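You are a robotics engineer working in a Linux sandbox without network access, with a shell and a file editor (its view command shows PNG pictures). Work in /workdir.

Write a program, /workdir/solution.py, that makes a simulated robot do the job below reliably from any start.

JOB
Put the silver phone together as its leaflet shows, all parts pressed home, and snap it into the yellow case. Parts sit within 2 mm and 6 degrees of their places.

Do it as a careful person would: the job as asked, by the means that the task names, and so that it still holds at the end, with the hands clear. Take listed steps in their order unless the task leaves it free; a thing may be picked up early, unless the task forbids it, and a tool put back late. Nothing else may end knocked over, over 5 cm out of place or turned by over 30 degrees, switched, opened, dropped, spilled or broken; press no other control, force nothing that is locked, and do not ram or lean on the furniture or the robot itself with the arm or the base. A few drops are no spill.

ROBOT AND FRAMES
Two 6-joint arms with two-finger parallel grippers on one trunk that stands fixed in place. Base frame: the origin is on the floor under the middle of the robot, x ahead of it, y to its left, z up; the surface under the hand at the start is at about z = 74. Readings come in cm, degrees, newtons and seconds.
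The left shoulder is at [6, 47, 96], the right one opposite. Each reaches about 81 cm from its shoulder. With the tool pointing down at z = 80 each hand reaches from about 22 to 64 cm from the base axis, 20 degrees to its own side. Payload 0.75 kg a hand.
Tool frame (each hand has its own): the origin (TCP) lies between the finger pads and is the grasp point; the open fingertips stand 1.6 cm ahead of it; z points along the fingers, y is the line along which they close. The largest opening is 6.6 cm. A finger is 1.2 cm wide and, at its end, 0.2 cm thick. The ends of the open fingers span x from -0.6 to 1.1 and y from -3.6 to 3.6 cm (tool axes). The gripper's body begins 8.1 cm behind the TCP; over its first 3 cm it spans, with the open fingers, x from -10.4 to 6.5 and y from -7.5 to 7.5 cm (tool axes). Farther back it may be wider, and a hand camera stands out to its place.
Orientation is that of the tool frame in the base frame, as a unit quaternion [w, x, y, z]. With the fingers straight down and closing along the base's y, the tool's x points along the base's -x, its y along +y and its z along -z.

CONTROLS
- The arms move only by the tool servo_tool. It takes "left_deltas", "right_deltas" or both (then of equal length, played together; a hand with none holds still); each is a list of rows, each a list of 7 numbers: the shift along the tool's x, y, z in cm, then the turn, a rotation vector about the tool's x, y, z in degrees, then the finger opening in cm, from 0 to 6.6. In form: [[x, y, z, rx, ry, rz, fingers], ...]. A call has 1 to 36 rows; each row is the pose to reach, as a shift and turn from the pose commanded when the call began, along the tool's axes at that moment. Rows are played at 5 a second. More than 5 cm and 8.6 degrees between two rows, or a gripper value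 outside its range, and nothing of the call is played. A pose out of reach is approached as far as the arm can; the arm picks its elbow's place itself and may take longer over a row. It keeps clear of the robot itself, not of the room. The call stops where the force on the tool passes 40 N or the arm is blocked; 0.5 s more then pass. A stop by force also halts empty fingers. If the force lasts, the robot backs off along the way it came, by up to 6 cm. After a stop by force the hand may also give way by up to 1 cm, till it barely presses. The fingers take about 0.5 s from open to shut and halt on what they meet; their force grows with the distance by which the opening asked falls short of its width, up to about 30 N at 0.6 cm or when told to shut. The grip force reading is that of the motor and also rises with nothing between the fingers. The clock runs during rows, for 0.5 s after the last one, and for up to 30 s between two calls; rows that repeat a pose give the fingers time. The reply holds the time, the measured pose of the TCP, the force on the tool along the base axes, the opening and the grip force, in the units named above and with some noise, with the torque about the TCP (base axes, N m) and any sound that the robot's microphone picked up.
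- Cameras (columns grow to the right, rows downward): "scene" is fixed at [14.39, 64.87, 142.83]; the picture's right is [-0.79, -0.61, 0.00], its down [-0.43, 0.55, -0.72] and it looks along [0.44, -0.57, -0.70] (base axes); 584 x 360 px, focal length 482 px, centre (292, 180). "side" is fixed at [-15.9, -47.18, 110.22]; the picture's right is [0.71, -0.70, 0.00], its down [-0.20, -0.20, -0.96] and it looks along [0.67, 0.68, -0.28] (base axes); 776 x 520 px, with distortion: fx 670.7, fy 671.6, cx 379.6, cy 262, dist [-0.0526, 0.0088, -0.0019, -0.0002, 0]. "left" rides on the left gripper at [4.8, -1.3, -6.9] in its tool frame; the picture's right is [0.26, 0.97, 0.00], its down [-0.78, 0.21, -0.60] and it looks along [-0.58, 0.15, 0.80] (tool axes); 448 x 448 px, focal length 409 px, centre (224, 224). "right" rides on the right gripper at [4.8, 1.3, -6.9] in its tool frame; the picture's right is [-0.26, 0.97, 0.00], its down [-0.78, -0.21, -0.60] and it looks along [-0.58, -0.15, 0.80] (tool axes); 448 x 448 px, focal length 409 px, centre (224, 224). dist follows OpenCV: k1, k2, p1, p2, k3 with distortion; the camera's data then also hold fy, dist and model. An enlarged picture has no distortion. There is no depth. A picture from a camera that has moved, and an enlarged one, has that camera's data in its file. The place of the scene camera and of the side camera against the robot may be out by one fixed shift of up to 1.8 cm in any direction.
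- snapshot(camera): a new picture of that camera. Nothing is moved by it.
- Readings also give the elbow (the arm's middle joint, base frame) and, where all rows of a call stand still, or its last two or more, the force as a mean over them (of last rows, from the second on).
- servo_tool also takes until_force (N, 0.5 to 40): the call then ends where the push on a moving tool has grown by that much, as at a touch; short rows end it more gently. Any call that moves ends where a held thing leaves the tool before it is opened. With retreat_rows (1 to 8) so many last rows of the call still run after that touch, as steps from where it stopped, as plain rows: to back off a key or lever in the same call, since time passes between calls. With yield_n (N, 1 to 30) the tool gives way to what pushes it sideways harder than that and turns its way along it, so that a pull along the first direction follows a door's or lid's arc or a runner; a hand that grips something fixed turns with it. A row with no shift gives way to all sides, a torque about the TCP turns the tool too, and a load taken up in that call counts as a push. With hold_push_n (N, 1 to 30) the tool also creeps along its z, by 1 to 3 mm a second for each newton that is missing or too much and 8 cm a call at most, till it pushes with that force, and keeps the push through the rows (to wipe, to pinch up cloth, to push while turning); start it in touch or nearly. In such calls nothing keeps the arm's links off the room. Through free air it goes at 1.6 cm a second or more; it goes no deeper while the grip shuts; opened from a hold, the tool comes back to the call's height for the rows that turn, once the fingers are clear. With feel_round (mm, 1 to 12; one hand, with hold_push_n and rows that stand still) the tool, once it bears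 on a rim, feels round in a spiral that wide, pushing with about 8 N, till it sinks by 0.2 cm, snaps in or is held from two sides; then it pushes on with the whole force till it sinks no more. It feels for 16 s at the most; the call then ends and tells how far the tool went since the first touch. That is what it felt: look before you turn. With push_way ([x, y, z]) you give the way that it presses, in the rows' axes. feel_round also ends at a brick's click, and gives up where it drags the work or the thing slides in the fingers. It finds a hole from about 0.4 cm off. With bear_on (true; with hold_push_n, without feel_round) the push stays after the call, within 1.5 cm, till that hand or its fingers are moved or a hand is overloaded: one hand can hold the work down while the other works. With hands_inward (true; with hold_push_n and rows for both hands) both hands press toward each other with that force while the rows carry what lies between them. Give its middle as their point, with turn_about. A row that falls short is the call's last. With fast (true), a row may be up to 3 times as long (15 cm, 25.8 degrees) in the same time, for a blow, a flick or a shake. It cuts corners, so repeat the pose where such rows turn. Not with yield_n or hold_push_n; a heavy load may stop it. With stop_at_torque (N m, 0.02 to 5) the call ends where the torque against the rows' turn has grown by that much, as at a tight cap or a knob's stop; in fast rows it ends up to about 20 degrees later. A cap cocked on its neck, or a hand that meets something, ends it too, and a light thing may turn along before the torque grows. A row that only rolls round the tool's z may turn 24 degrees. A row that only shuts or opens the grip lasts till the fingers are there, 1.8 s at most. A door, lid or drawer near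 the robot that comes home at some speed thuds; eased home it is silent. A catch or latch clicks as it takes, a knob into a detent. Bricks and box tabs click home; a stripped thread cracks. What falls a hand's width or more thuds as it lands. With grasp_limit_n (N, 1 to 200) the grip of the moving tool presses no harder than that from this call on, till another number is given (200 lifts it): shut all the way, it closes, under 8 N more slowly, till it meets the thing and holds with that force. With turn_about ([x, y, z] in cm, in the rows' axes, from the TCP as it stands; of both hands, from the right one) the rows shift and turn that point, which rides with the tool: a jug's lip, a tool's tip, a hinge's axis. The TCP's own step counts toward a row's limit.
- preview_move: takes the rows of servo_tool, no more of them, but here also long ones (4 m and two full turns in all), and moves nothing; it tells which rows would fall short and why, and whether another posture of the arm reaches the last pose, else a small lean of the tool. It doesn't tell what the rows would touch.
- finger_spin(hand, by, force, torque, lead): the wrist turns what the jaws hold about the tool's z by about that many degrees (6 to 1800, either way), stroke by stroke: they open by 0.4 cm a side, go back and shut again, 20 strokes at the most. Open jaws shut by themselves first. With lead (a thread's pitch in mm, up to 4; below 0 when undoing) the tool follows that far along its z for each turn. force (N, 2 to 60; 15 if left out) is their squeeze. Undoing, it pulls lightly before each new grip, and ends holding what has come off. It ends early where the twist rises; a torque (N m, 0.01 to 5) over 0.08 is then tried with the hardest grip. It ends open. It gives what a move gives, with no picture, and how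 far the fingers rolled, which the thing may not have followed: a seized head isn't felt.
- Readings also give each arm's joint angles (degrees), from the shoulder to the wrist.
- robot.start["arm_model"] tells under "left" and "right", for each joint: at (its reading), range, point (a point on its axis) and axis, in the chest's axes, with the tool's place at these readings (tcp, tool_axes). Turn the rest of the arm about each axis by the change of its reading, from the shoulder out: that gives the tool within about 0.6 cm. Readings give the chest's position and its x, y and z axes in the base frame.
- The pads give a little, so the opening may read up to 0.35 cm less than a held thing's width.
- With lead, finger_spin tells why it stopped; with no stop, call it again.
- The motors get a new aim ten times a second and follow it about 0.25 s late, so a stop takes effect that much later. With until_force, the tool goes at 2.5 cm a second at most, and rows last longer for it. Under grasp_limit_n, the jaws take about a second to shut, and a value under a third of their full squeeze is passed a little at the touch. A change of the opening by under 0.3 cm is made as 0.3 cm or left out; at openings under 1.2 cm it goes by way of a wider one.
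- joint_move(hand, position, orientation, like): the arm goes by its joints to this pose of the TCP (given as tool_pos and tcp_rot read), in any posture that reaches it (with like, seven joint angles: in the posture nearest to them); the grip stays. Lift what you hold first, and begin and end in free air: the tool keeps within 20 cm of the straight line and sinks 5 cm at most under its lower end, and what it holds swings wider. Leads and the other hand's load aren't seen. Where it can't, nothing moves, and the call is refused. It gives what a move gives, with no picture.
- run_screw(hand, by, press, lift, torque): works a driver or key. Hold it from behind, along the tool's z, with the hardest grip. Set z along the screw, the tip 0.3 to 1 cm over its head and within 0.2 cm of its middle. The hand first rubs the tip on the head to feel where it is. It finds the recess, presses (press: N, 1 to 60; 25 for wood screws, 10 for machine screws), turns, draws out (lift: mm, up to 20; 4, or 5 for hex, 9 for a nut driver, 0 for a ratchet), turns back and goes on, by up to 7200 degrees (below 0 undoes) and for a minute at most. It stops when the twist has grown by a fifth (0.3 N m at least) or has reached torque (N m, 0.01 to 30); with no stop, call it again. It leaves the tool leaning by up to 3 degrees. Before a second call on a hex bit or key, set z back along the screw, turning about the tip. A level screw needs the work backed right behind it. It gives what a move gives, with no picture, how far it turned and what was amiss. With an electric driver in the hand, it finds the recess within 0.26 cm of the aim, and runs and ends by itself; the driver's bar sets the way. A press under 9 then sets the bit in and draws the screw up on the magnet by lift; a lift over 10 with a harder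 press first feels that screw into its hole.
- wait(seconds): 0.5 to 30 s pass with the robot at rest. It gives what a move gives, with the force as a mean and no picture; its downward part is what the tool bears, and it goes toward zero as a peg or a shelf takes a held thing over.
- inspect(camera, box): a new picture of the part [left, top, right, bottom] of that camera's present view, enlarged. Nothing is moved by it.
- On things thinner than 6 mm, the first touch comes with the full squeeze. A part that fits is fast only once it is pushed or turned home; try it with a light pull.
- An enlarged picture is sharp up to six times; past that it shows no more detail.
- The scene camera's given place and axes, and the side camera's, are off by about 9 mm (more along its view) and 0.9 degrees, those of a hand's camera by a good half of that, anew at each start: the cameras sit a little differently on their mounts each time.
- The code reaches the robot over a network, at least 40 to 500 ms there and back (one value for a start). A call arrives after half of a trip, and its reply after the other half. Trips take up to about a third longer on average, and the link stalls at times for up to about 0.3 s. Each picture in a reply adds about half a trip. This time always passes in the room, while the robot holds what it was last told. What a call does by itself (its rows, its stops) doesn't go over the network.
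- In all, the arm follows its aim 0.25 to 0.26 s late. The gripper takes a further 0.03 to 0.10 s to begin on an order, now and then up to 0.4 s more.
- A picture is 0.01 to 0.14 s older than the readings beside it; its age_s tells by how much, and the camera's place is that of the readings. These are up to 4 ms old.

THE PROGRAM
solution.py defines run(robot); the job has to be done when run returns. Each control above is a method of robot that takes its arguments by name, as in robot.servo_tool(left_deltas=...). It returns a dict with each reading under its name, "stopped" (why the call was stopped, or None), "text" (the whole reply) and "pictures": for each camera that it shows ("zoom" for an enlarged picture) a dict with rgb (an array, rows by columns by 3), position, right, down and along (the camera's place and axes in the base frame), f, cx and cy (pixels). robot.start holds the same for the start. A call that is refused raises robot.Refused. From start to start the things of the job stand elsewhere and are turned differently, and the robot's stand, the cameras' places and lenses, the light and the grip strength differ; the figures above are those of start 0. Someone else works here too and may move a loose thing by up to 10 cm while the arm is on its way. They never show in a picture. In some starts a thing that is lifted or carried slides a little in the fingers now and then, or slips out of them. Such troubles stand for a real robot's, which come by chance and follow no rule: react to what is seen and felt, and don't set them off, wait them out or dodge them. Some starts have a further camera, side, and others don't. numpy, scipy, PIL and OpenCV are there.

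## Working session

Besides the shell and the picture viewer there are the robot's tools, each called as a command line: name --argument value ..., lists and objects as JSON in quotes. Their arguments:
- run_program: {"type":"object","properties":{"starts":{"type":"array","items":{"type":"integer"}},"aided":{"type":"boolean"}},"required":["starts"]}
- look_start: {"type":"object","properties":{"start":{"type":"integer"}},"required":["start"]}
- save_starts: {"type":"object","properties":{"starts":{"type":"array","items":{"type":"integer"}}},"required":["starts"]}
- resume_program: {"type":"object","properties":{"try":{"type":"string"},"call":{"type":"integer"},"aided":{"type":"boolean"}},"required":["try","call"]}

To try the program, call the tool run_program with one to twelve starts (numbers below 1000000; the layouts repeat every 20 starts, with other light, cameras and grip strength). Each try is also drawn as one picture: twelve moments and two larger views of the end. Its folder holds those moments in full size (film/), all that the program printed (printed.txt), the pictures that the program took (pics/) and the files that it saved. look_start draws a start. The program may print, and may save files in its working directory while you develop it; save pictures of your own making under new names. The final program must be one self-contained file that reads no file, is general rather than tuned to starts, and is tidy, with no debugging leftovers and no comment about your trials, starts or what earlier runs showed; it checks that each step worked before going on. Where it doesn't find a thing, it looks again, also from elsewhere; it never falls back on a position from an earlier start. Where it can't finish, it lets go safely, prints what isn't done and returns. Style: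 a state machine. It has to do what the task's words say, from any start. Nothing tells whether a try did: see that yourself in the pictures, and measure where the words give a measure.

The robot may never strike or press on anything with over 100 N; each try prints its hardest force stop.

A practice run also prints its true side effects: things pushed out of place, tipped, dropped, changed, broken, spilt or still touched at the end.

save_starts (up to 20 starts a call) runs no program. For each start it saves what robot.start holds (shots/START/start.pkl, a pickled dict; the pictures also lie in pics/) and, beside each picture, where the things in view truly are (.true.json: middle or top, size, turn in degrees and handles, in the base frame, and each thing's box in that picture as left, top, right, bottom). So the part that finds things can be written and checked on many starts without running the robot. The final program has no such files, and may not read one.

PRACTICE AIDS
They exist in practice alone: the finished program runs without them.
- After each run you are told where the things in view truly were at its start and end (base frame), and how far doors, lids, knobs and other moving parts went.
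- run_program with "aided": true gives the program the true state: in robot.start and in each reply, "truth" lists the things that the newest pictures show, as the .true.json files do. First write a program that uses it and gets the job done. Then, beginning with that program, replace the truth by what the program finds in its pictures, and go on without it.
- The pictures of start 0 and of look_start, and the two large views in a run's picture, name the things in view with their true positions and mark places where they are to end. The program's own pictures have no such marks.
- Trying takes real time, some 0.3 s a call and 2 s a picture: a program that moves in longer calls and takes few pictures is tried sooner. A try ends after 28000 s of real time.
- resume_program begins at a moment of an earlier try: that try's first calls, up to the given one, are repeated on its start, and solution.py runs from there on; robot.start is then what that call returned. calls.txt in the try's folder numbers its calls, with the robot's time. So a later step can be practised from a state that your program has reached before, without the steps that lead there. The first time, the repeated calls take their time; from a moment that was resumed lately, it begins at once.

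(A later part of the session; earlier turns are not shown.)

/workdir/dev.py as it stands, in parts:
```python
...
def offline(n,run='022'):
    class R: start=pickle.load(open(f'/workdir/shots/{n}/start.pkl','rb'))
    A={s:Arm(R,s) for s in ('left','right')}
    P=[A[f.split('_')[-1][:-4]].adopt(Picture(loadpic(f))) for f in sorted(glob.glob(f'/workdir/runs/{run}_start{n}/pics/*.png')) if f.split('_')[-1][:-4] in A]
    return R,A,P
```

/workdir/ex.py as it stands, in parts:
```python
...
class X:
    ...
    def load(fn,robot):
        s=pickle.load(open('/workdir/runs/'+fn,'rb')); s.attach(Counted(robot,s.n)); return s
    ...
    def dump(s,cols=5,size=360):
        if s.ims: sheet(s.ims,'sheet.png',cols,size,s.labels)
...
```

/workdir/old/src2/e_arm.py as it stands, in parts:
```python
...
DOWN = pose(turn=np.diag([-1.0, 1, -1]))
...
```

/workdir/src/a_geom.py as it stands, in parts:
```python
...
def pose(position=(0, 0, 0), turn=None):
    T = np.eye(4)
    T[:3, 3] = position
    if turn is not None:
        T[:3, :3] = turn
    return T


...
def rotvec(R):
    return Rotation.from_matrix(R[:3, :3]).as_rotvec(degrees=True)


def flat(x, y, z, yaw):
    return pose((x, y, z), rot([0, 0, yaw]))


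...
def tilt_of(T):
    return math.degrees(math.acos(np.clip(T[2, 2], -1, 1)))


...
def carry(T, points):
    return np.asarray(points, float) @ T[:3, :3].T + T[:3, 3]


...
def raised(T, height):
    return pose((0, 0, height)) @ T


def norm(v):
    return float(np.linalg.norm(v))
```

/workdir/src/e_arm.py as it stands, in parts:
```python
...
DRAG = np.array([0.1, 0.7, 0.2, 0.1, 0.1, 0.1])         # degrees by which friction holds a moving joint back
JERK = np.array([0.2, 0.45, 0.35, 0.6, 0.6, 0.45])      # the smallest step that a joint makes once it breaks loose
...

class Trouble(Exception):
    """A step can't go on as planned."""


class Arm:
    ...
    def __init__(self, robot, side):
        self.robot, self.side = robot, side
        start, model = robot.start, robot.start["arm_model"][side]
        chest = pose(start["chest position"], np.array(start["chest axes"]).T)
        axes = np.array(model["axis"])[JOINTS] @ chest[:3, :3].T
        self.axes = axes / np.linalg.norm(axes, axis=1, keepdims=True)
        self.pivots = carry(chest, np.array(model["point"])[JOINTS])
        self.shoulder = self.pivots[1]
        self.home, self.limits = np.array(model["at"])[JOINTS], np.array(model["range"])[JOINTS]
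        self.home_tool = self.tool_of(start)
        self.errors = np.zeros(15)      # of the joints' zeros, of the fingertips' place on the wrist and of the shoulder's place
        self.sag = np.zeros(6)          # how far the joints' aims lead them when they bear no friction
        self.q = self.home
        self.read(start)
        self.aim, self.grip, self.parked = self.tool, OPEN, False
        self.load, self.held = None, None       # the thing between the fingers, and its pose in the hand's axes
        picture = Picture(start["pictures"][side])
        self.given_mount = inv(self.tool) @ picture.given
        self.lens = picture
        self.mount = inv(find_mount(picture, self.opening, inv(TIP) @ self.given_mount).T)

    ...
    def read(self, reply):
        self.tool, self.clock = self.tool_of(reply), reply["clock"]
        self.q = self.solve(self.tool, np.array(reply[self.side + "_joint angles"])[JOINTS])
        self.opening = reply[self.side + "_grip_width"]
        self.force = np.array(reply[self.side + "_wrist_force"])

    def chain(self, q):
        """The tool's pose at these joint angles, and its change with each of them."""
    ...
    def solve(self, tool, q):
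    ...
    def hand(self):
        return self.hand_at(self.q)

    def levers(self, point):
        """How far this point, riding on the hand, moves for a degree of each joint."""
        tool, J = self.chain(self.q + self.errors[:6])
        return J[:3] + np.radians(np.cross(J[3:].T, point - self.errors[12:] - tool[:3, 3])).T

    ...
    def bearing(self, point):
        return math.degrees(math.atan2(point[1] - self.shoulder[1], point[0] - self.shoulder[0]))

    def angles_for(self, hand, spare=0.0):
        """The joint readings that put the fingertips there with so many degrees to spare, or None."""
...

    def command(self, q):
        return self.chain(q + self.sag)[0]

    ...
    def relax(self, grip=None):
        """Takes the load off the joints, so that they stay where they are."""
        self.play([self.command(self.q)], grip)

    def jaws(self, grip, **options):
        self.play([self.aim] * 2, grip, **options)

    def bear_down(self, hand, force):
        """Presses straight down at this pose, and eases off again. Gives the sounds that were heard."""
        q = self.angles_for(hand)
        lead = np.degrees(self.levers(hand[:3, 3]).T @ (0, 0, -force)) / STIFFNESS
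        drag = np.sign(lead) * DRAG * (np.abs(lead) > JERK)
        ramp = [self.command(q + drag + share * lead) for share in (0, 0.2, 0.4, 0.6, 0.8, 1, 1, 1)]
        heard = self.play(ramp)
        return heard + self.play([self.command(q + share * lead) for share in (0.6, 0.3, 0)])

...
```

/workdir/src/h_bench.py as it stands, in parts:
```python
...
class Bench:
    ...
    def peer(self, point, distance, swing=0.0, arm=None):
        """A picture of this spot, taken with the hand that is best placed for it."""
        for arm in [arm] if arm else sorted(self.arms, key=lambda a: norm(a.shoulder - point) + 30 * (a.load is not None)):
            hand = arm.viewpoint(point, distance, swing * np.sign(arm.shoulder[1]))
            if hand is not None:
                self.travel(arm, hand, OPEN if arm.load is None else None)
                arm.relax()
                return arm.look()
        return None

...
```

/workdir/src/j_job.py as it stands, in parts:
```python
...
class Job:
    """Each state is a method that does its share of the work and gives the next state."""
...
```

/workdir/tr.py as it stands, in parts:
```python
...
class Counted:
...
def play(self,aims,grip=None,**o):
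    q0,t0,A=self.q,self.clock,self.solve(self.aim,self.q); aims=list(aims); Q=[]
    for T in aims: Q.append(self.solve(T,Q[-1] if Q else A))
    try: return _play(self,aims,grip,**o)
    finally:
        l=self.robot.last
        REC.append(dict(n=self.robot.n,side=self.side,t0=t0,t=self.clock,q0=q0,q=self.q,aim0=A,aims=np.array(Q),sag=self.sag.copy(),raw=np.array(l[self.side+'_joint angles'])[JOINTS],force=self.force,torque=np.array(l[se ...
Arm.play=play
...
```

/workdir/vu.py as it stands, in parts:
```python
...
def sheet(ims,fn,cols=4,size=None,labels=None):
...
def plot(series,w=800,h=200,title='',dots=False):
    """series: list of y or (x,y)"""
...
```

View /workdir/v/a.png

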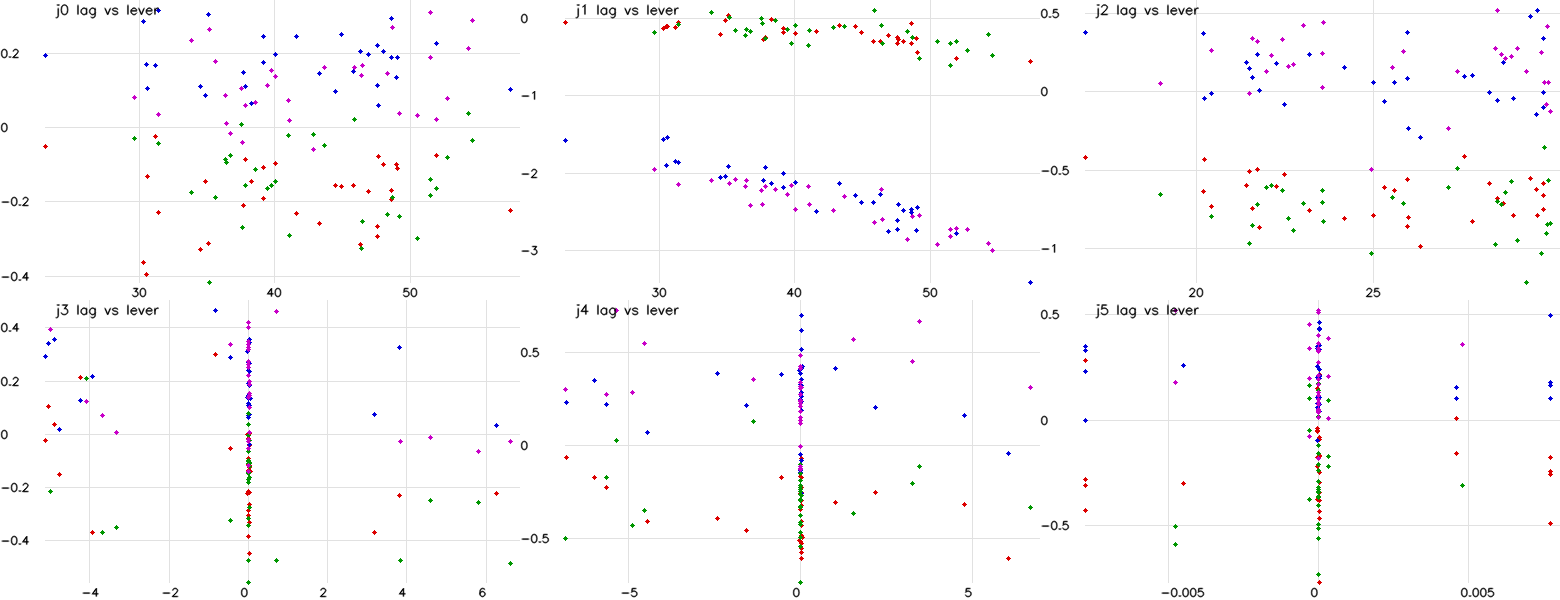

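```bash
cd /workdir
cat > t6.py <<'E'
from dev import *
R,A,_=offline(9); a=A['left']; E=[]
for st in (9,3):
    for side,q,H,lag in pickle.load(open(f'runs/028_start{st}/out.pkl','rb')):
        b=A[side]; T,J=b.chain(q); r=norm((carry(T,(0,0,-20))-b.shoulder)[:2]); c=np.array([0,-.07-.0284*r,-.28,0,-.03,0]); h=np.array([.15,.42+.0153*r,.42,.18,.29,.23])*[-1,1,-1,-1,-1,-1]
        Rz=rot([0,0,-b.bearing(T[:3,3])])
        for k,s in enumerate((1,-1)): e=J@(lag[k]-c-s*h); E.append(np.r_[Rz@e[:3],Rz@e[3:]])
E=np.array(E); print(E.std(0),np.percentile(np.linalg.norm(E[:,:3],axis=1),[50,90,100]),np.percentile(np.linalg.norm(E[:,3:],axis=1),[50,90,100])); print(np.corrcoef(E.T))
rng=np.random.default_rng(0)
def trial(r,ctrl,across=.05,up=.06,dt=1.0):
    H=flat(6+r*math.cos(-.6),47+r*math.sin(-.6),74.5,-30)@DOWN
    if r not in C: g=a.angles_for(H); a.q=g; C[r]=g,a.chain(g)[1],a.levers(H[:3,3])
    g,J,L=C[r]; band=np.array([.15,.42+.0153*r,.42,.18,.29,.23]); true=band*rng.uniform(.7,1.15,6); off=rng.normal(0,1,6)*[.03,.1,.07,.05,.07,.05]
    noise=lambda:np.linalg.solve(J,rng.normal(0,1,6)*[.07,.07,.07,.15,.15,.15])
    q=noise()+off+np.linalg.solve(J,[0,0,.2,0,0,0]); st={}; low=0
    for k in range(60):
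        miss=-L@q; low=max(low,miss[2])
        if norm(miss[:2])<across and abs(miss[2])<up and abs((J@q)[5])<.5: break
        u=ctrl(q,miss,J,L,band,st)+noise()+off; lead=u-q
        q=q+np.sign(lead)*np.maximum(np.abs(lead)-true,0)+np.clip(lead,-true,true)*dt/np.array([7,22,7,200,20,100])
    return k,low,norm((J@q)[3:5])
C={}
def make(gain,comp,soft,wt,wj):
    def ctrl(q,miss,J,L,band,st):
        M=np.vstack([L/.05,J[3:]/np.array([wt,wt,.3])[:,None],np.diag(1/np.array(wj))]); y=np.r_[miss/.05,-(J[3:]@q)/[wt,wt,.3],np.zeros(6)]
        w=np.linalg.lstsq(M,y,rcond=None)[0]
        return q+gain*w+comp*band*np.clip(w/soft,-1,1)
    return ctrl
def ev(*p):
    out=[np.array([trial(r,make(*p)) for _ in range(150)]) for r in (38,50,57)]
    return ' | '.join(f'n {o[:,0].mean():4.1f} p95 {np.percentile(o[:,0],95):2.0f} low {np.percentile(o[:,1],95):.2f} tilt {np.percentile(o[:,2],95):.2f}' for o in out)
if __name__=='__main__':
  for p in [(1,1,.05,.5,[1]*6),(1,.8,.05,.5,[1]*6),(1,.6,.05,.5,[1]*6),(.7,.7,.05,.5,[1]*6),(1,.8,.15,.5,[1]*6),(1,.6,.15,.5,[1]*6),(1,.4,.1,.5,[1]*6),(.6,.8,.15,.5,[1]*6),(1,.8,.1,.5,[.3,.1,.2,.5,.5,.5]),(1,.8,.1,.5,[.3,.3,.1,.5,.5,.5]),(1,.8,.1,.5,[.3,.3,.2,.1,.1,.5]),(1,.8,.1,1,[.2,.2,.15,.3,.3,.5]),(1,.8,.1,.3,[.2,.2,.15,.2,.2,.5])]:
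    print(p,ev(*p))
E
python3 t6.py
```

```text
[0.05 0.05 0.07 0.13 0.14 0.13] [0.09 0.15 0.26] [0.22 0.31 0.59]
[[ 1.   -0.29  0.23  0.04 -0.2   0.22]
 [-0.29  1.    0.19  0.02 -0.04  0.08]
 [ 0.23  0.19  1.   -0.   -0.43  0.01]
 [ 0.04  0.02 -0.    1.    0.03 -0.11]
 [-0.2  -0.04 -0.43  0.03  1.    0.01]
 [ 0.22  0.08  0.01 -0.11  0.01  1.  ]]
(1, 1, 0.05, 0.5, [1, 1, 1, 1, 1, 1]) n 11.8 p95 49 low 0.37 tilt 0.30 | n 17.3 p95 59 low 0.61 tilt 0.41 | n 20.3 p95 59 low 0.77 tilt 0.52
(1, 0.8, 0.05, 0.5, [1, 1, 1, 1, 1, 1]) n  5.0 p95 13 low 0.17 tilt 0.28 | n  5.5 p95 13 low 0.25 tilt 0.23 | n  7.8 p95 21 low 0.50 tilt 0.32
(1, 0.6, 0.05, 0.5, [1, 1, 1, 1, 1, 1]) n  5.7 p95 12 low 0.11 tilt 0.27 | n  6.1 p95 13 low 0.18 tilt 0.27 | n  8.1 p95 20 low 0.41 tilt 0.30
(0.7, 0.7, 0.05, 0.5, [1, 1, 1, 1, 1, 1]) n  5.7 p95 14 low 0.10 tilt 0.32 | n  6.6 p95 14 low 0.23 tilt 0.29 | n  9.2 p95 21 low 0.45 tilt 0.33
(1, 0.8, 0.15, 0.5, [1, 1, 1, 1, 1, 1]) n  4.6 p95 11 low 0.12 tilt 0.32 | n  5.0 p95 11 low 0.22 tilt 0.26 | n  6.6 p95 18 low 0.50 tilt 0.30
(1, 0.6, 0.15, 0.5, [1, 1, 1, 1, 1, 1]) n  6.6 p95 16 low 0.07 tilt 0.29 | n  6.8 p95 16 low 0.16 tilt 0.27 | n 10.5 p95 30 low 0.47 tilt 0.31
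(1, 0.4, 0.1, 0.5, [1, 1, 1, 1, 1, 1]) n 10.9 p95 25 low 0.05 tilt 0.30 | n  9.0 p95 19 low 0.15 tilt 0.31 | n 13.2 p95 33 low 0.44 tilt 0.32
(0.6, 0.8, 0.15, 0.5, [1, 1, 1, 1, 1, 1]) n  6.0 p95 14 low 0.10 tilt 0.36 | n  6.0 p95 14 low 0.22 tilt 0.25 | n  9.8 p95 32 low 0.51 tilt 0.32
(1, 0.8, 0.1, 0.5, [0.3, 0.1, 0.2, 0.5, 0.5, 0.5]) n  4.0 p95 10 low 0.06 tilt 0.70 | n  4.0 p95  8 low 0.17 tilt 0.69 | n  6.7 p95 18 low 0.49 tilt 0.60
(1, 0.8, 0.1, 0.5, [0.3, 0.3, 0.1, 0.5, 0.5, 0.5]) n  4.6 p95 14 low 0.14 tilt 0.61 | n  4.2 p95  9 low 0.22 tilt 0.51 | n  5.9 p95 17 low 0.37 tilt 0.79
(1, 0.8, 0.1, 0.5, [0.3, 0.3, 0.2, 0.1, 0.1, 0.5]) n  4.8 p95 12 low 0.15 tilt 0.55 | n  5.2 p95 13 low 0.23 tilt 0.72 | n  7.4 p95 20 low 0.47 tilt 0.76
(1, 0.8, 0.1, 1, [0.2, 0.2, 0.15, 0.3, 0.3, 0.5]) n  4.0 p95 10 low 0.12 tilt 0.60 | n  4.2 p95 10 low 0.23 tilt 0.63 | n  5.1 p95 12 low 0.40 tilt 0.64
(1, 0.8, 0.1, 0.3, [0.2, 0.2, 0.15, 0.2, 0.2, 0.5]) n  3.8 p95  9 low 0.14 tilt 0.47 | n  4.2 p95 10 low 0.19 tilt 0.43 | n  5.6 p95 15 low 0.38 tilt 0.53
```

```bash
cd /workdir && cat > t7.py <<'E'
from dev import *
R,A,_=offline(9); a=A['left']; N=1500
def setup(r):
    H=flat(6+r*math.cos(-.6),47+r*math.sin(-.6),74.5,-30)@DOWN; g=a.angles_for(H); a.q=g; return r,a.chain(g)[1],a.levers(H[:3,3])
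C=[setup(r) for r in (40,50,56)]
def ev(p,show=False):
    comp,soft,wj,wt=p[:6],p[6:12],p[12:18],p[18]; tot=0; s=''
    for r,J,L in C:
        rng=np.random.default_rng(1); Ji=np.linalg.inv(J); band=np.array([.15,.42+.0153*r,.42,.18,.29,.23]); true=band*rng.uniform(.65,1.15,(N,6)); off=rng.normal(0,1,(N,6))*[.03,.1,.07,.05,.07,.05]
        noise=lambda:(rng.normal(0,1,(N,6))*[.055,.055,.06,.13,.13,.13])@Ji.T
        q=noise()+off+(band-true)*rng.choice([-1,1],6)+Ji@[0,0,.2,0,0,0]; n=np.zeros(N); low=np.zeros(N); live=np.ones(N,bool); tilt=np.zeros(N)
        M=np.vstack([L/.05,J[3:]/np.array([wt,wt,.3])[:,None],np.diag(1/wj)]); G=np.linalg.pinv(M)[:,:6]@M[:6]
        for k in range(30):
            miss=-q@L.T; low=np.where(live,np.maximum(low,miss[:,2]),low); t=q@J[3:].T; tilt=np.where(live,np.hypot(t[:,0],t[:,1]),tilt)
            live&=~((np.hypot(miss[:,0],miss[:,1])<.05)&(np.abs(miss[:,2])<.06)&(np.abs(t[:,2])<.5)); n+=live
            w=-q@G.T; lead=w+comp*band*np.clip(w/soft,-1,1)+noise()+off
            q=q+np.sign(lead)*np.maximum(np.abs(lead)-true,0)+np.clip(lead,-true,true)/np.array([7,22,7,200,20,100])
        tot+=n.mean()+15*np.percentile(low,95)+3*np.percentile(tilt,95); s+=f'n {n.mean():.1f} p95 {np.percentile(n,95):.0f} low {np.percentile(low,95):.2f} tilt {np.percentile(tilt,95):.2f} | '
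    if show: print(round(tot,1),s)
    return tot
p=np.r_[[.8]*6,[.1]*6,.2,.2,.15,.2,.2,.5,.3]; best=ev(p,True); rng=np.random.default_rng(0)
for k in range(900):
    c=p*np.exp(rng.normal(0,.2,19)*(rng.random(19)<.25)); v=ev(c)
    if v<best: p,best=c,v
ev(p,True); print(p[:6],p[6:12],p[12:18],p[18])
ev(np.r_[[.7,.75,.6,.7,.7,.7],[.08,.1,.12,.1,.1,.1],.2,.3,.15,.2,.2,.5,.4],True)
E
time python3 t7.py
```

```text
27.2 n 3.5 p95 8 low 0.15 tilt 0.41 | n 3.7 p95 8 low 0.25 tilt 0.41 | n 4.6 p95 11 low 0.37 tilt 0.45 | 
22.6 n 3.8 p95 8 low 0.09 tilt 0.55 | n 3.4 p95 7 low 0.14 tilt 0.52 | n 3.7 p95 8 low 0.24 tilt 0.53 | 
[0.99 0.71 0.62 0.86 1.22 0.56] [0.08 0.08 0.08 0.08 0.22 0.18] [0.17 0.15 0.15 0.35 0.34 1.49] 0.48867435183346547
25.3 n 4.0 p95 9 low 0.13 tilt 0.45 | n 3.9 p95 9 low 0.19 tilt 0.44 | n 4.3 p95 10 low 0.28 tilt 0.49 | 
real	0m29.804s
user	0m29.732s
sys	0m0.240s
```

```bash
cd /workdir && python3 - <<'E'
p='src/e_arm.py'; s=open(p).read()
a=s.index('DRAG = '); b=s.index('class Trouble')
s=s[:a]+'''SAG = np.array([[0, -0.07, -0.28, 0, -0.03, 0], [0, -0.0284, 0, 0, 0, 0]])          # degrees by which a joint's aim must lead it
FRICTION = np.array([[0.15, 0.42, 0.42, 0.18, 0.29, 0.23], [0, 0.0153, 0, 0, 0, 0]])    # and more to move it; fixed and for each cm of reach
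NIMBLE = np.array([0.17, 0.15, 0.15, 0.35, 0.35, 1.5])      # how freely each joint is used for the last millimetres
URGE = np.array([0.95, 0.75, 0.7, 0.85, 0.9, 0.7])          # and the share of its friction by which it is then led


'''+s[b:]
s=s.replace("""        self.sag = np.zeros(6)          # how far the joints' aims lead them when they bear no friction
""","")
a=s.index('    def command(self, q):'); b=s.index('    def jaws(')
s=s[:a]+'''    def command(self, q, way=0):
        """The pose to command for these joint angles, with each joint led by that share of its friction."""
        reach = (1, norm((carry(self.chain(q)[0], (0, 0, -20)) - self.shoulder)[:2]))
        return self.chain(q + reach @ SAG + way * (reach @ FRICTION))[0]

    def swing(self, hand):
        """Goes there by the joints, through free air. The commanded pose is known afterwards."""
        self.aim = self.command(self.angles_for(hand))
        x, y, z, w = Rotation.from_matrix(self.aim[:3, :3]).as_quat().tolist()
        self.read(self.robot.joint_move(hand=self.side, position=self.aim[:3, 3].tolist(), orientation=[w, x, y, z],
                                        like=self.robot.start[self.side + "_joint angles"]))

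    def glide(self, hand, grip=None, stride=4.0):
        """Takes the fingertips there along a straight line, and leaves the joints at rest."""
        goal = self.angles_for(hand)
        if goal is None:
            raise Trouble("the " + self.side + " arm can't reach that far")
        start, (A, B) = self.q, (self.tool, self.chain(goal)[0])
        count = max(1, math.ceil(norm(B[:3, 3] - A[:3, 3]) / stride), math.ceil(np.abs(goal - start).max() / 7))
        path = [start]
        for t in np.arange(1, count + 1) / count:
            q = start + t * (goal - start)
            straight = self.solve(pose(A[:3, 3] + t * (B[:3, 3] - A[:3, 3]), self.chain(q)[0][:3, :3]), q)
            path.append(straight if np.abs(straight - q).max() < 30 and straight[2] > 15 else q)
        ways = np.clip(np.diff(path, axis=0) / 0.1, -1, 1)
        aims = [self.command(q, way) for q, way in zip(path[1:], ways)]
        self.play(aims + [self.command(goal, 0.9 * ways[-1])] * (1 if stride < 2 else 2) + [self.command(goal)], grip)

    def ease(self, hand, across, upward, point=(0, 0, 0), turn=1.0, tries=20):
        """Eases a point of the hand to its place in this pose, to within so many cm and degrees. Tells if it got there."""
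        wound = np.zeros(6)
        for left in range(tries, -1, -1):
            here = carry(self.hand, point)
            miss, twist = carry(hand, point) - here, rotvec(hand @ inv(self.hand))
            there = norm(miss[:2]) < across and abs(miss[2]) < upward and abs(twist[2]) < turn
            if there or not left:
                return there
            scale = np.array([0.05, 0.05, 0.05, 0.5, 0.5, 0.3])
            effects = np.r_[self.levers(here), self.chain(self.q)[1][3:]] / scale[:, None]
            step = np.linalg.lstsq(np.r_[effects, np.diag(1 / NIMBLE)], np.r_[np.r_[miss, twist] / scale, np.zeros(6)], rcond=None)[0]
            way = np.clip(step / 0.09, -1, 1)
            start, goal, lead = self.q, self.q + step, way * URGE + wound
            # The arm ignores very small changes of its command, so the shoulder's aim is first moved within its friction.
            wake = np.r_[lead[0], lead[1] - math.copysign(0.35, lead[1]), lead[2:]]
            self.play([self.command(goal, wake), *[self.command(goal, lead)] * HOLD, self.command(goal)])
            wound = np.clip(0.7 * wound + WIND * np.clip((goal - self.q) / 0.09, -1, 1), -0.4, 0.4)

'''+s[b:]
s=s.replace("class Trouble(Exception):","HOLD, WIND = 2, 0.1\n\n\nclass Trouble(Exception):")
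s=s.replace("""        drag = np.sign(lead) * DRAG * (np.abs(lead) > JERK)
        ramp = [self.command(q + drag + share * lead) for share in (0, 0.2, 0.4, 0.6, 0.8, 1, 1, 1)]""","""        way = np.clip(lead / 0.4, -1, 1)
        ramp = [self.command(q + share * lead, way) for share in (0, 0.2, 0.4, 0.6, 0.8, 1, 1, 1)]""")
open(p,'w').write(s)
for p in ('src/h_bench.py','src/j_job.py','tr.py'):
    s=open(p).read(); s=s.replace('creep','ease').replace("                arm.relax()\n","").replace("sag=self.sag.copy(),","")
    open(p,'w').write(s)
E
cat > x1.py <<'E'
from tr import *
import tr,dev
def go(robot):
    r=Counted(robot); job=Job(r); J[0]=job; b=job.bench; rng=np.random.default_rng(int(robot.start['left_tool_pos'][2]*100)); out=[]
    P=lambda a:flat(26,math.copysign(34,a.shoulder[1]),100,0)@DOWN
    for a in b.arms: a.swing(P(a))
    a=b.arms[int(rng.integers(2))]; s=np.sign(a.shoulder[1])
    for d in (42,51,57):
        for k in range(12):
            az=-s*.6; H=flat(6+d*math.cos(az)+rng.normal()*.3,s*47+d*math.sin(az),79,-s*30+rng.normal()*3)@DOWN
            dev.HOLD,dev.WIND=[(1,.1),(2,.1),(2,0),(1,.2)][k%4]
            a.glide(raised(H,1.3),stride=4 if k==0 else 1.2); a.glide(raised(H,.2),stride=.5); g=a.hand[:3,3]-H[:3,3]; n=len(REC)
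            ok=a.ease(H,.05,.06,turn=.5,tries=14); tr_=[r_['tool'][2,3]-1.6-79 for r_ in REC[n:]]; h=a.hand; a.play([a.aim]*2)
            out.append((d,k%4,len(tr_),ok,min(tr_+[g[2]]),g,a.hand[:3,3]-h[:3,3],tilt_of(h@DOWN)))
    pickle.dump((out,REC),open('out.pkl','wb')); print(r.n,r.clock)
E
cat > t5.py <<'E'
from dev import *
O=sum([pickle.load(open(f,'rb'))[0] for f in sorted(glob.glob(f'runs/{sys.argv[1]}_*/out.pkl'))],[])
for key in (0,1):
  for v in sorted({o[key] for o in O}):
    S=[o for o in O if o[key]==v]; g=np.array([o[5] for o in S]); dr=np.array([o[6] for o in S])
    print(v,'n',sorted(o[2] for o in S),'low %.2f %.2f'%(np.median([o[4] for o in S]),min(o[4] for o in S)),'glide',g.mean(0),g.std(0),'drift',np.sqrt((dr**2).mean(0)).round(3).tolist(),'tilt %.2f'%max(o[7] for o in S))
E
```

```text
(no output)
```

run_program --starts '[9,12]' --aided true

```text
start 9: the program ran to its end; ended at 548 s after 403 calls; force stops 0; side effects: none; picture: runs/029_start9/film.png
truly, at the start (base frame, cm): yellow phone case middle [48.3, -5.9, 74.4], turned -89.0 degrees; earpiece speaker middle [39.8, 19.7, 75.5], turned -5.0 degrees; square loudspeaker middle [40.3, -29.3, 75.5], turned -77.0 degrees; vibration motor middle [42.6, -34.3, 75.5], turned 15.0 degrees; silver phone frame middle [29.4, -6.4, 74.3], turned -80.0 degrees; green logic board middle [46.8, 8.5, 75.4], turned -95.0 degrees; steel shield lid middle [48.7, 13.9, 75.4], turned -81.0 degrees; camera module middle [48.8, 18.9, 75.5], turned -104.0 degrees; blue charging board middle [38.0, -24.3, 75.5], turned -57.0 degrees; slim red battery middle [55.4, 30.1, 74.2], turned 77.0 degrees; black touch screen middle [48.0, -25.7, 75.4], turned -68.0 degrees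; square parts board middle [44.8, -27.2, 74.6], turned -65.0 degrees; square parts board middle [43.5, 13.8, 74.6], turned -95.0 degrees
truly, at the end (base frame, cm): yellow phone case middle [48.3, -5.9, 74.4], turned -89.0 degrees; earpiece speaker middle [39.8, 19.7, 75.5], turned -5.0 degrees; square loudspeaker middle [40.3, -29.3, 75.5], turned -77.0 degrees; vibration motor middle [42.6, -34.3, 75.5], turned 15.0 degrees; silver phone frame middle [29.4, -6.4, 74.3], turned -80.0 degrees; green logic board middle [46.8, 8.5, 75.4], turned -95.0 degrees; steel shield lid middle [48.7, 13.9, 75.4], turned -81.0 degrees; camera module middle [48.8, 18.9, 75.5], turned -104.0 degrees; blue charging board middle [38.0, -24.3, 75.5], turned -57.0 degrees; slim red battery middle [55.4, 30.1, 74.2], turned 77.0 degrees; black touch screen middle [48.0, -25.7, 75.4], turned -68.0 degrees; smartphone leaflet middle [68.5, -8.0, 87.3], turned -89.0 degrees; square parts board middle [44.8, -27.2, 74.6], turned -65.0 degrees; green lead middle [30.9, 45.5, 74.2]; square parts board middle [43.5, 13.8, 74.6], turned -95.0 degrees; green plug middle [42.2, 42.1, 74.5], turned -90.0 degrees
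403 548.1

start 12: the program ran to its end; ended at 746 s after 484 calls; force stops 0; side effects: none; picture: runs/029_start12/film.png
truly, at the start (base frame, cm): yellow phone case middle [44.7, 6.7, 74.4], turned -85.0 degrees; earpiece speaker middle [31.2, 35.9, 75.5], turned -21.0 degrees; square loudspeaker middle [32.3, -12.4, 75.5], turned -120.0 degrees; vibration motor middle [30.6, -17.6, 75.5], turned -28.0 degrees; silver phone frame middle [32.8, 7.4, 74.3], turned -91.0 degrees; green logic board middle [34.9, 23.3, 75.4], turned -111.0 degrees; steel shield lid middle [38.2, 27.9, 75.4], turned -97.0 degrees; camera module middle [39.6, 32.7, 75.5], turned -120.0 degrees; blue charging board middle [34.0, -7.1, 75.5], turned -100.0 degrees; slim red battery middle [24.4, 14.8, 74.2], turned -143.0 degrees; black touch screen middle [40.4, -15.0, 75.4], turned -111.0 degrees; square parts board middle [33.1, 29.3, 74.6], turned -111.0 degrees; square parts board middle [37.1, -13.9, 74.6], turned -108.0 degrees; smartphone leaflet middle [67.4, 17.1, 87.3], turned -74.0 degrees; green plug middle [42.2, 57.1, 74.5], turned -90.0 degrees; long parts board middle [49.3, -48.8, 74.6], turned -90.0 degrees
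truly, at the end (base frame, cm): yellow phone case middle [44.7, 6.7, 74.4], turned -85.0 degrees; earpiece speaker middle [31.2, 35.9, 75.5], turned -21.0 degrees; square loudspeaker middle [32.3, -12.4, 75.5], turned -120.0 degrees; vibration motor middle [30.6, -17.6, 75.5], turned -28.0 degrees; silver phone frame middle [32.8, 7.4, 74.3], turned -91.0 degrees; green logic board middle [34.9, 23.3, 75.4], turned -111.0 degrees; steel shield lid middle [38.2, 27.9, 75.4], turned -97.0 degrees; camera module middle [39.6, 32.7, 75.5], turned -120.0 degrees; blue charging board middle [34.0, -7.1, 75.5], turned -100.0 degrees; slim red battery middle [24.4, 14.8, 74.2], turned -143.0 degrees; black touch screen middle [40.4, -15.0, 75.4], turned -111.0 degrees; smartphone leaflet middle [67.4, 17.1, 87.3], turned -74.0 degrees; square parts board middle [33.1, 29.3, 74.6], turned -111.0 degrees; blue silicone pad middle [37.0, -48.8, 75.4], turned -88.0 degrees; square parts board middle [37.1, -13.9, 74.6], turned -108.0 degrees; open red phone middle [45.2, -48.8, 75.6], turned -93.0 degrees
484 745.8
```

```bash
cd /workdir && ls -d runs/02[89]* runs/03* 2>/dev/null; python3 t5.py 029
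```

```text
runs/028_start3
runs/028_start9
runs/029_start12
runs/029_start9
42 n [3, 4, 4, 5, 5, 5, 5, 5, 7, 7, 7, 8, 9, 9, 9, 13, 14, 14, 14, 14, 14, 14, 14, 14] low 0.05 -0.03 glide [ 0.   -0.01  0.26] [0.06 0.07 0.05] drift [0.022, 0.012, 0.013] tilt 0.49
51 n [3, 4, 4, 4, 5, 5, 5, 5, 5, 7, 7, 8, 9, 9, 9, 9, 10, 10, 12, 14, 14, 14, 14, 14] low 0.02 -0.08 glide [0.04 0.02 0.24] [0.05 0.06 0.07] drift [0.025, 0.017, 0.02] tilt 0.67
57 n [0, 1, 2, 4, 6, 6, 7, 8, 10, 11, 13, 14, 14, 14, 14, 14, 14, 14, 14, 14, 14, 14, 14, 14] low -0.01 -0.45 glide [ 0.06 -0.04  0.2 ] [0.09 0.07 0.23] drift [0.033, 0.023, 0.062] tilt 4.77
0 n [5, 7, 7, 8, 9, 10, 11, 12, 13, 14, 14, 14, 14, 14, 14, 14, 14, 14] low 0.04 -0.10 glide [ 0.03 -0.01  0.24] [0.06 0.07 0.1 ] drift [0.025, 0.02, 0.043] tilt 3.03
1 n [0, 2, 3, 4, 5, 5, 5, 5, 5, 6, 7, 8, 8, 9, 9, 14, 14, 14] low 0.00 -0.27 glide [ 0.02 -0.02  0.25] [0.09 0.06 0.19] drift [0.019, 0.014, 0.038] tilt 3.39
2 n [1, 4, 5, 6, 9, 9, 9, 13, 14, 14, 14, 14, 14, 14, 14, 14, 14, 14] low 0.05 -0.15 glide [0.04 0.   0.23] [0.07 0.06 0.12] drift [0.027, 0.016, 0.037] tilt 3.08
3 n [3, 4, 4, 4, 4, 5, 5, 5, 7, 7, 7, 9, 10, 10, 14, 14, 14, 14] low 0.02 -0.45 glide [ 0.04 -0.01  0.22] [0.06 0.07 0.14] drift [0.035, 0.022, 0.035] tilt 4.77
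```

```bash
cd /workdir && cat > t6.py <<'E'
from dev import *
import vu
R,A,_=offline(9); ims=[]; D=[]
for f in sorted(glob.glob('runs/029_*/out.pkl')):
    O,REC=pickle.load(open(f,'rb'))
    for r in REC:
        if r['who']=='ease':
            a=A[r['side']]; c=a.solve(a.command(r['q0']),r['q0']); d=norm((r['tool'][:3,3]-a.shoulder)[:2])
            D.append((d,len(r['aims']),r['aims'][1]-c,r['aims'][-1]-c,r['q']-r['q0'],r['n'],f))
for lo,hi in ((0,54),(54,70)):
  for j in range(6):
    S=[([d[2][j] for d in D if lo<d[0]<hi and d[1]==n],[d[4][j] for d in D if lo<d[0]<hi and d[1]==n]) for n in (3,4)]
    ims.append(vu.plot(S,520,250,f'j{j} dq vs lead r>{lo}',True))
vu.sheet(ims,'v/a.png',3)
k=[i for i,d in enumerate(D) if d[0]>54][40]
for d in D[k:k+22]: print(d[5],d[1],d[2][:5],d[3][:5],d[4][:5])
E
python3 t6.py
```

```text
342 4 [-0.06  1.27  0.52  0.22  0.48] [-0.02  0.29  0.22  0.08  0.22] [-0.04 -0.1  -0.42 -0.07  0.67]
343 4 [ 0.03  1.52  0.6   0.3  -0.33] [ 0.01  0.54  0.3   0.14 -0.09] [ 0.02  0.67 -0.59  0.06  0.38]
347 3 [-0.05  1.3   0.47 -0.12 -0.1 ] [-0.02  0.32  0.17 -0.05 -0.02] [-0.02  0.03 -0.54 -0.    0.51]
348 3 [-0.02  1.75  0.64 -0.11 -0.43] [-0.01  0.51  0.26 -0.03 -0.11] [-0.    0.69 -0.37 -0.08  0.54]
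349 3 [ 0.02  1.04  0.43  0.04 -0.55] [ 0.01  0.14  0.07  0.01 -0.19] [ 0.06 -0.07 -0.35 -0.22  0.13]
350 3 [ 0.    1.5   0.63  0.26 -0.48] [ 0.01  0.32  0.17  0.08 -0.11] [ 0.02  0.32  0.17  0.11 -0.16]
354 3 [-0.05  1.12  0.16  0.17 -0.48] [-0.02  0.15  0.04  0.06 -0.22] [-0.03  0.1  -0.23 -0.04 -0.34]
355 3 [0.02 1.19 0.44 0.28 0.49] [0.01 0.14 0.11 0.1  0.2 ] [ 0.01  0.07 -0.27  0.11  0.53]
356 3 [-0.05  1.34  0.47  0.11 -0.15] [-0.02  0.21  0.1   0.04 -0.04] [-0.    0.36 -0.61 -0.11  0.29]
357 3 [-0.    1.11  0.51  0.27  0.4 ] [0.   0.16 0.12 0.1  0.18] [ 0.02  0.31 -0.32  0.    0.37]
358 3 [-0.03  0.4   0.39  0.26  0.35] [-0.01  0.05  0.07  0.08  0.14] [ 0.01 -0.03  0.15 -0.15  0.16]
359 3 [ 0.01  0.25  0.09  0.34 -0.37] [ 0.01  0.02  0.01  0.15 -0.08] [-0.    0.06 -0.16  0.07 -0.05]
360 3 [-0.02  0.28  0.25  0.31  0.19] [-0.    0.03  0.04  0.11  0.06] [-0.03 -0.04 -0.36  0.04  0.5 ]
361 3 [ 0.02  1.23  0.48  0.31 -0.45] [ 0.01  0.2   0.1   0.11 -0.13] [-0.01 -0.22  0.04  0.15 -0.11]
362 3 [-0.03  1.49  0.56  0.15 -0.42] [-0.01  0.34  0.18  0.04 -0.11] [-0.01  0.6  -0.57 -0.11  0.37]
363 3 [0.03 1.07 0.5  0.3  0.15] [0.01 0.11 0.09 0.11 0.05] [ 0.01 -0.12 -0.25  0.    0.37]
364 3 [ 0.01  1.39  0.58  0.29 -0.45] [ 0.    0.29  0.17  0.1  -0.12] [-0.01  0.36 -0.28 -0.04  0.17]
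365 3 [ 0.04  1.09  0.52  0.32 -0.13] [ 0.01  0.13  0.1   0.12 -0.01] [-0.03  0.14 -0.11 -0.04  0.23]
366 3 [ 0.11  0.84  0.4   0.37 -0.45] [ 0.04  0.07  0.06  0.16 -0.1 ] [ 0.01  0.16 -0.57 -0.04  0.3 ]
367 3 [0.12 0.99 0.56 0.38 0.01] [0.04 0.16 0.13 0.17 0.03] [ 0.   -0.1  -0.42  0.11  0.47]
371 4 [-0.13  0.91  0.22 -0.12  0.2 ] [-0.05  0.08  0.05 -0.04  0.05] [-0.09  0.22 -0.53 -0.11  0.35]
372 4 [0.09 0.95 0.41 0.23 0.37] [0.03 0.11 0.09 0.08 0.13] [ 0.02 -0.13 -0.2  -0.19  0.51]
```

View /workdir/v/a.png

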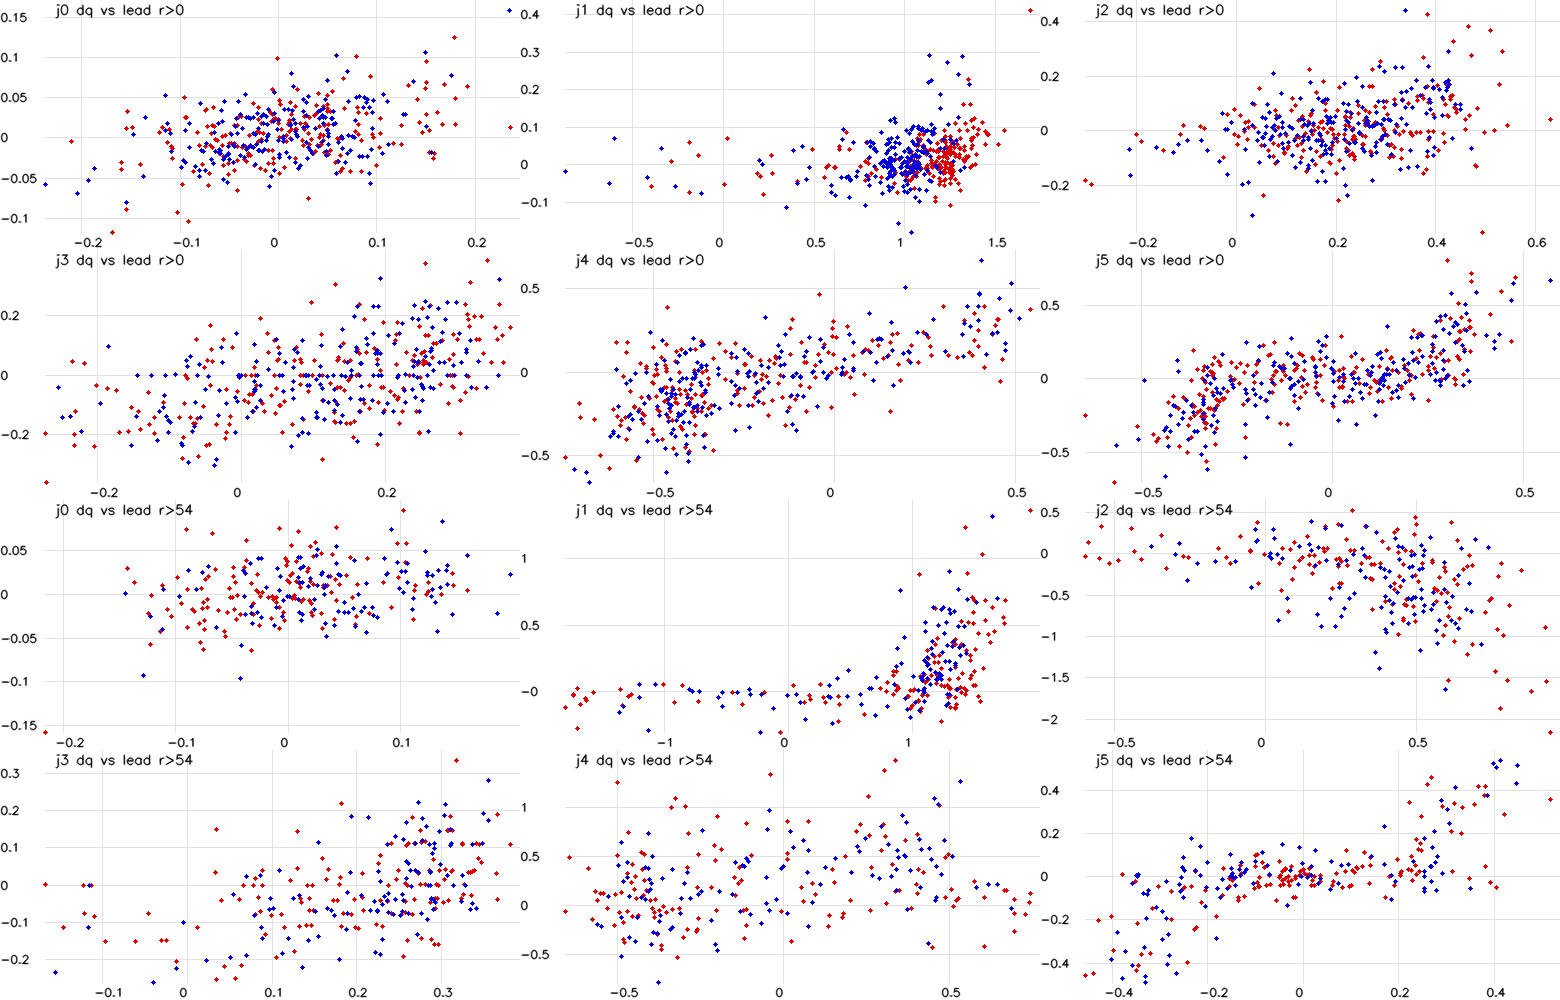

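```bash
cd /workdir && cat > t6.py <<'E'
from dev import *
R,A,_=offline(9)
for f in sorted(glob.glob('runs/029_*/out.pkl')):
    O,REC=pickle.load(open(f,'rb')); D=[]
    for r in REC:
        a=A[r['side']]; c=a.solve(a.command(r['q0']),r['q0']); d=norm((r['tool'][:3,3]-a.shoulder)[:2])
        D.append((d,r['who'],r['aims'][min(1,len(r['aims'])-1)]-c,r['aims'][-1]-c,r['q']-r['q0'],r['q']-r['raw'],r['aims'][-1]-a.solve(a.command(r['q']),r['q'])))
    print(f,REC[-1]['side'])
    for lo,hi in ((0,46),(46,54),(54,70)):
        S=[d for d in D if lo<d[0]<hi and d[1]=='ease']; m=lambda k:np.mean([d[k] for d in S],0)
        print(' ',lo,len(S),'lead',m(2),'relax',m(3),'dq',m(4),'q-raw',m(5),np.std([d[5] for d in S],0))
        S=[d for d in D if lo<d[0]<hi and d[1]=='go']; print('      hold: dq',m(4),'aim-q',m(6))
        S=[d for d in D if lo<d[0]<hi and d[1]=='glide']; print('      glide up: aim-q',np.mean([d[6] for d in S[2::2]],0),'down',np.mean([d[6] for d in S[1::2]],0))
E
python3 t6.py
```

```text
runs/029_start12/out.pkl left
  0 99 lead [ 0.01  1.05  0.26  0.08 -0.12 -0.06] relax [ 0.01  0.15  0.06  0.03 -0.05 -0.03] dq [ 0.    0.02  0.02 -0.   -0.06  0.  ] q-raw [-0.07 -0.    0.01  0.13  0.02 -0.14] [0.04 0.05 0.06 0.07 0.07 0.09]
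      hold: dq [ 0.    0.   -0.04 -0.01  0.03 -0.  ] aim-q [-0.    0.04  0.03  0.   -0.05  0.02]
      glide up: aim-q [-0.01 -0.15 -0.04  0.08  0.08  0.01] down [-0.01  0.08  0.02  0.04 -0.05 -0.05]
  46 120 lead [ 0.03  0.94  0.26  0.19 -0.28  0.01] relax [ 0.01  0.12  0.05  0.07 -0.1   0.01] dq [ 0.01  0.03 -0.01 -0.   -0.    0.02] q-raw [-0.06  0.01  0.    0.1   0.04 -0.09] [0.03 0.05 0.07 0.05 0.08 0.07]
      hold: dq [ 0.    0.01 -0.06 -0.    0.04  0.  ] aim-q [-0.02  0.03  0.08  0.06 -0.06 -0.06]
      glide up: aim-q [-0.01 -0.23  0.09  0.09 -0.01  0.01] down [ 0.   -0.01  0.17  0.15 -0.19  0.  ]
  54 155 lead [ 0.01  1.04  0.5   0.22 -0.1  -0.03] relax [ 0.01  0.23  0.16  0.08 -0.02 -0.01] dq [ 0.    0.25 -0.5  -0.01  0.42  0.  ] q-raw [-0.05  0.01  0.01  0.09  0.03 -0.04] [0.03 0.08 0.14 0.05 0.11 0.06]
      hold: dq [-0.   -0.   -0.07  0.01  0.    0.  ] aim-q [ 0.   -0.13  0.89  0.09 -0.49  0.04]
      glide up: aim-q [-0.01 -0.63  0.67  0.03 -0.2   0.02] down [-0.03 -0.28  0.71  0.11 -0.4  -0.05]
runs/029_start9/out.pkl right
  0 118 lead [-0.02  1.05  0.17  0.07 -0.28 -0.05] relax [-0.01  0.14  0.04  0.03 -0.11 -0.03] dq [ 0.01  0.02  0.02 -0.01 -0.05  0.01] q-raw [ 0.03  0.02 -0.   -0.03  0.01  0.06] [0.04 0.04 0.06 0.06 0.07 0.08]
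      hold: dq [ 0.01 -0.   -0.02 -0.02  0.04  0.02] aim-q [-0.04  0.06  0.02  0.06 -0.05 -0.08]
      glide up: aim-q [-0.04 -0.07 -0.02  0.02  0.04 -0.06] down [-0.03  0.08 -0.01  0.06 -0.07 -0.08]
  46 80 lead [-0.    0.96  0.17  0.11 -0.14 -0.05] relax [-0.    0.1   0.04  0.04 -0.06 -0.03] dq [ 0.01  0.01  0.04 -0.01 -0.07  0.01] q-raw [ 0.01  0.02 -0.02 -0.01  0.03  0.04] [0.04 0.05 0.08 0.06 0.08 0.07]
      hold: dq [ 0.01 -0.01 -0.   -0.04 -0.03  0.02] aim-q [-0.02  0.05 -0.03  0.06  0.06 -0.02]
      glide up: aim-q [-0.05 -0.03 -0.09 -0.02  0.13 -0.05] down [-0.03 -0.04  0.12  0.11 -0.07 -0.07]
  54 95 lead [ 0.01  0.39  0.08  0.17  0.06 -0.  ] relax [ 0.    0.03  0.02  0.06  0.03 -0.  ] dq [ 0.   -0.    0.03 -0.01 -0.05  0.  ] q-raw [ 0.03  0.02 -0.01 -0.02  0.03  0.06] [0.03 0.06 0.1  0.05 0.1  0.06]
      hold: dq [ 0.   -0.   -0.01 -0.03 -0.01  0.01] aim-q [ 0.    0.01 -0.05  0.06  0.11  0.02]
      glide up: aim-q [ 0.   -0.11  0.01  0.01  0.03  0.02] down [-0.   -0.06 -0.04  0.07  0.09 -0.01]
```

```bash
cd /workdir && python3 - <<'E'
p='src/e_arm.py'; s=open(p).read()
a=s.index('            way = np.clip(step / 0.09'); b=s.index('    def jaws(')
s=s[:a]+'''            goal, lead = self.q + step, URGE * np.clip(step / SOFT, -1, 1)
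            # The arm ignores very small changes of its command, so the shoulder's aim is first moved within its friction.
            wake = np.r_[lead[0], lead[1] - math.copysign(0.35, lead[1]), lead[2:]]
            self.play([self.command(goal + trim, way) for way in (wake, lead, lead, lead * REST)])
            trim = np.clip(trim + WIND * (goal - self.q), -1.5, 1.5)

'''+s[b:]
s=s.replace("wound = np.zeros(6)","trim = np.zeros(6)").replace("HOLD, WIND = 2, 0.1","REST, WIND, SOFT = 0, 0.4, 0.09")
s=s.replace("URGE = np.array([0.95, 0.75, 0.7, 0.85, 0.9, 0.7])","URGE = np.array([1.0, 0.95, 0.8, 0.9, 0.8, 0.6])")
open(p,'w').write(s)
s=open('x1.py').read()
s=s.replace("for d in (42,51,57):","for d in (47,53,56):").replace("range(12)","range(16)").replace("dev.HOLD,dev.WIND=[(1,.1),(2,.1),(2,0),(1,.2)][k%4]","dev.REST,dev.WIND,dev.SOFT=[(0,.35,.09),(0,.7,.09),(.5,.35,.09),(0,.35,np.array([.03,.06,.06,.08,.12,.12]))][k%4]").replace("raised(H,.2)","raised(H,.1)").replace(".05,.06,turn",".05,.08,turn")
open('x1.py','w').write(s)
E
```

```text
(no output)
```

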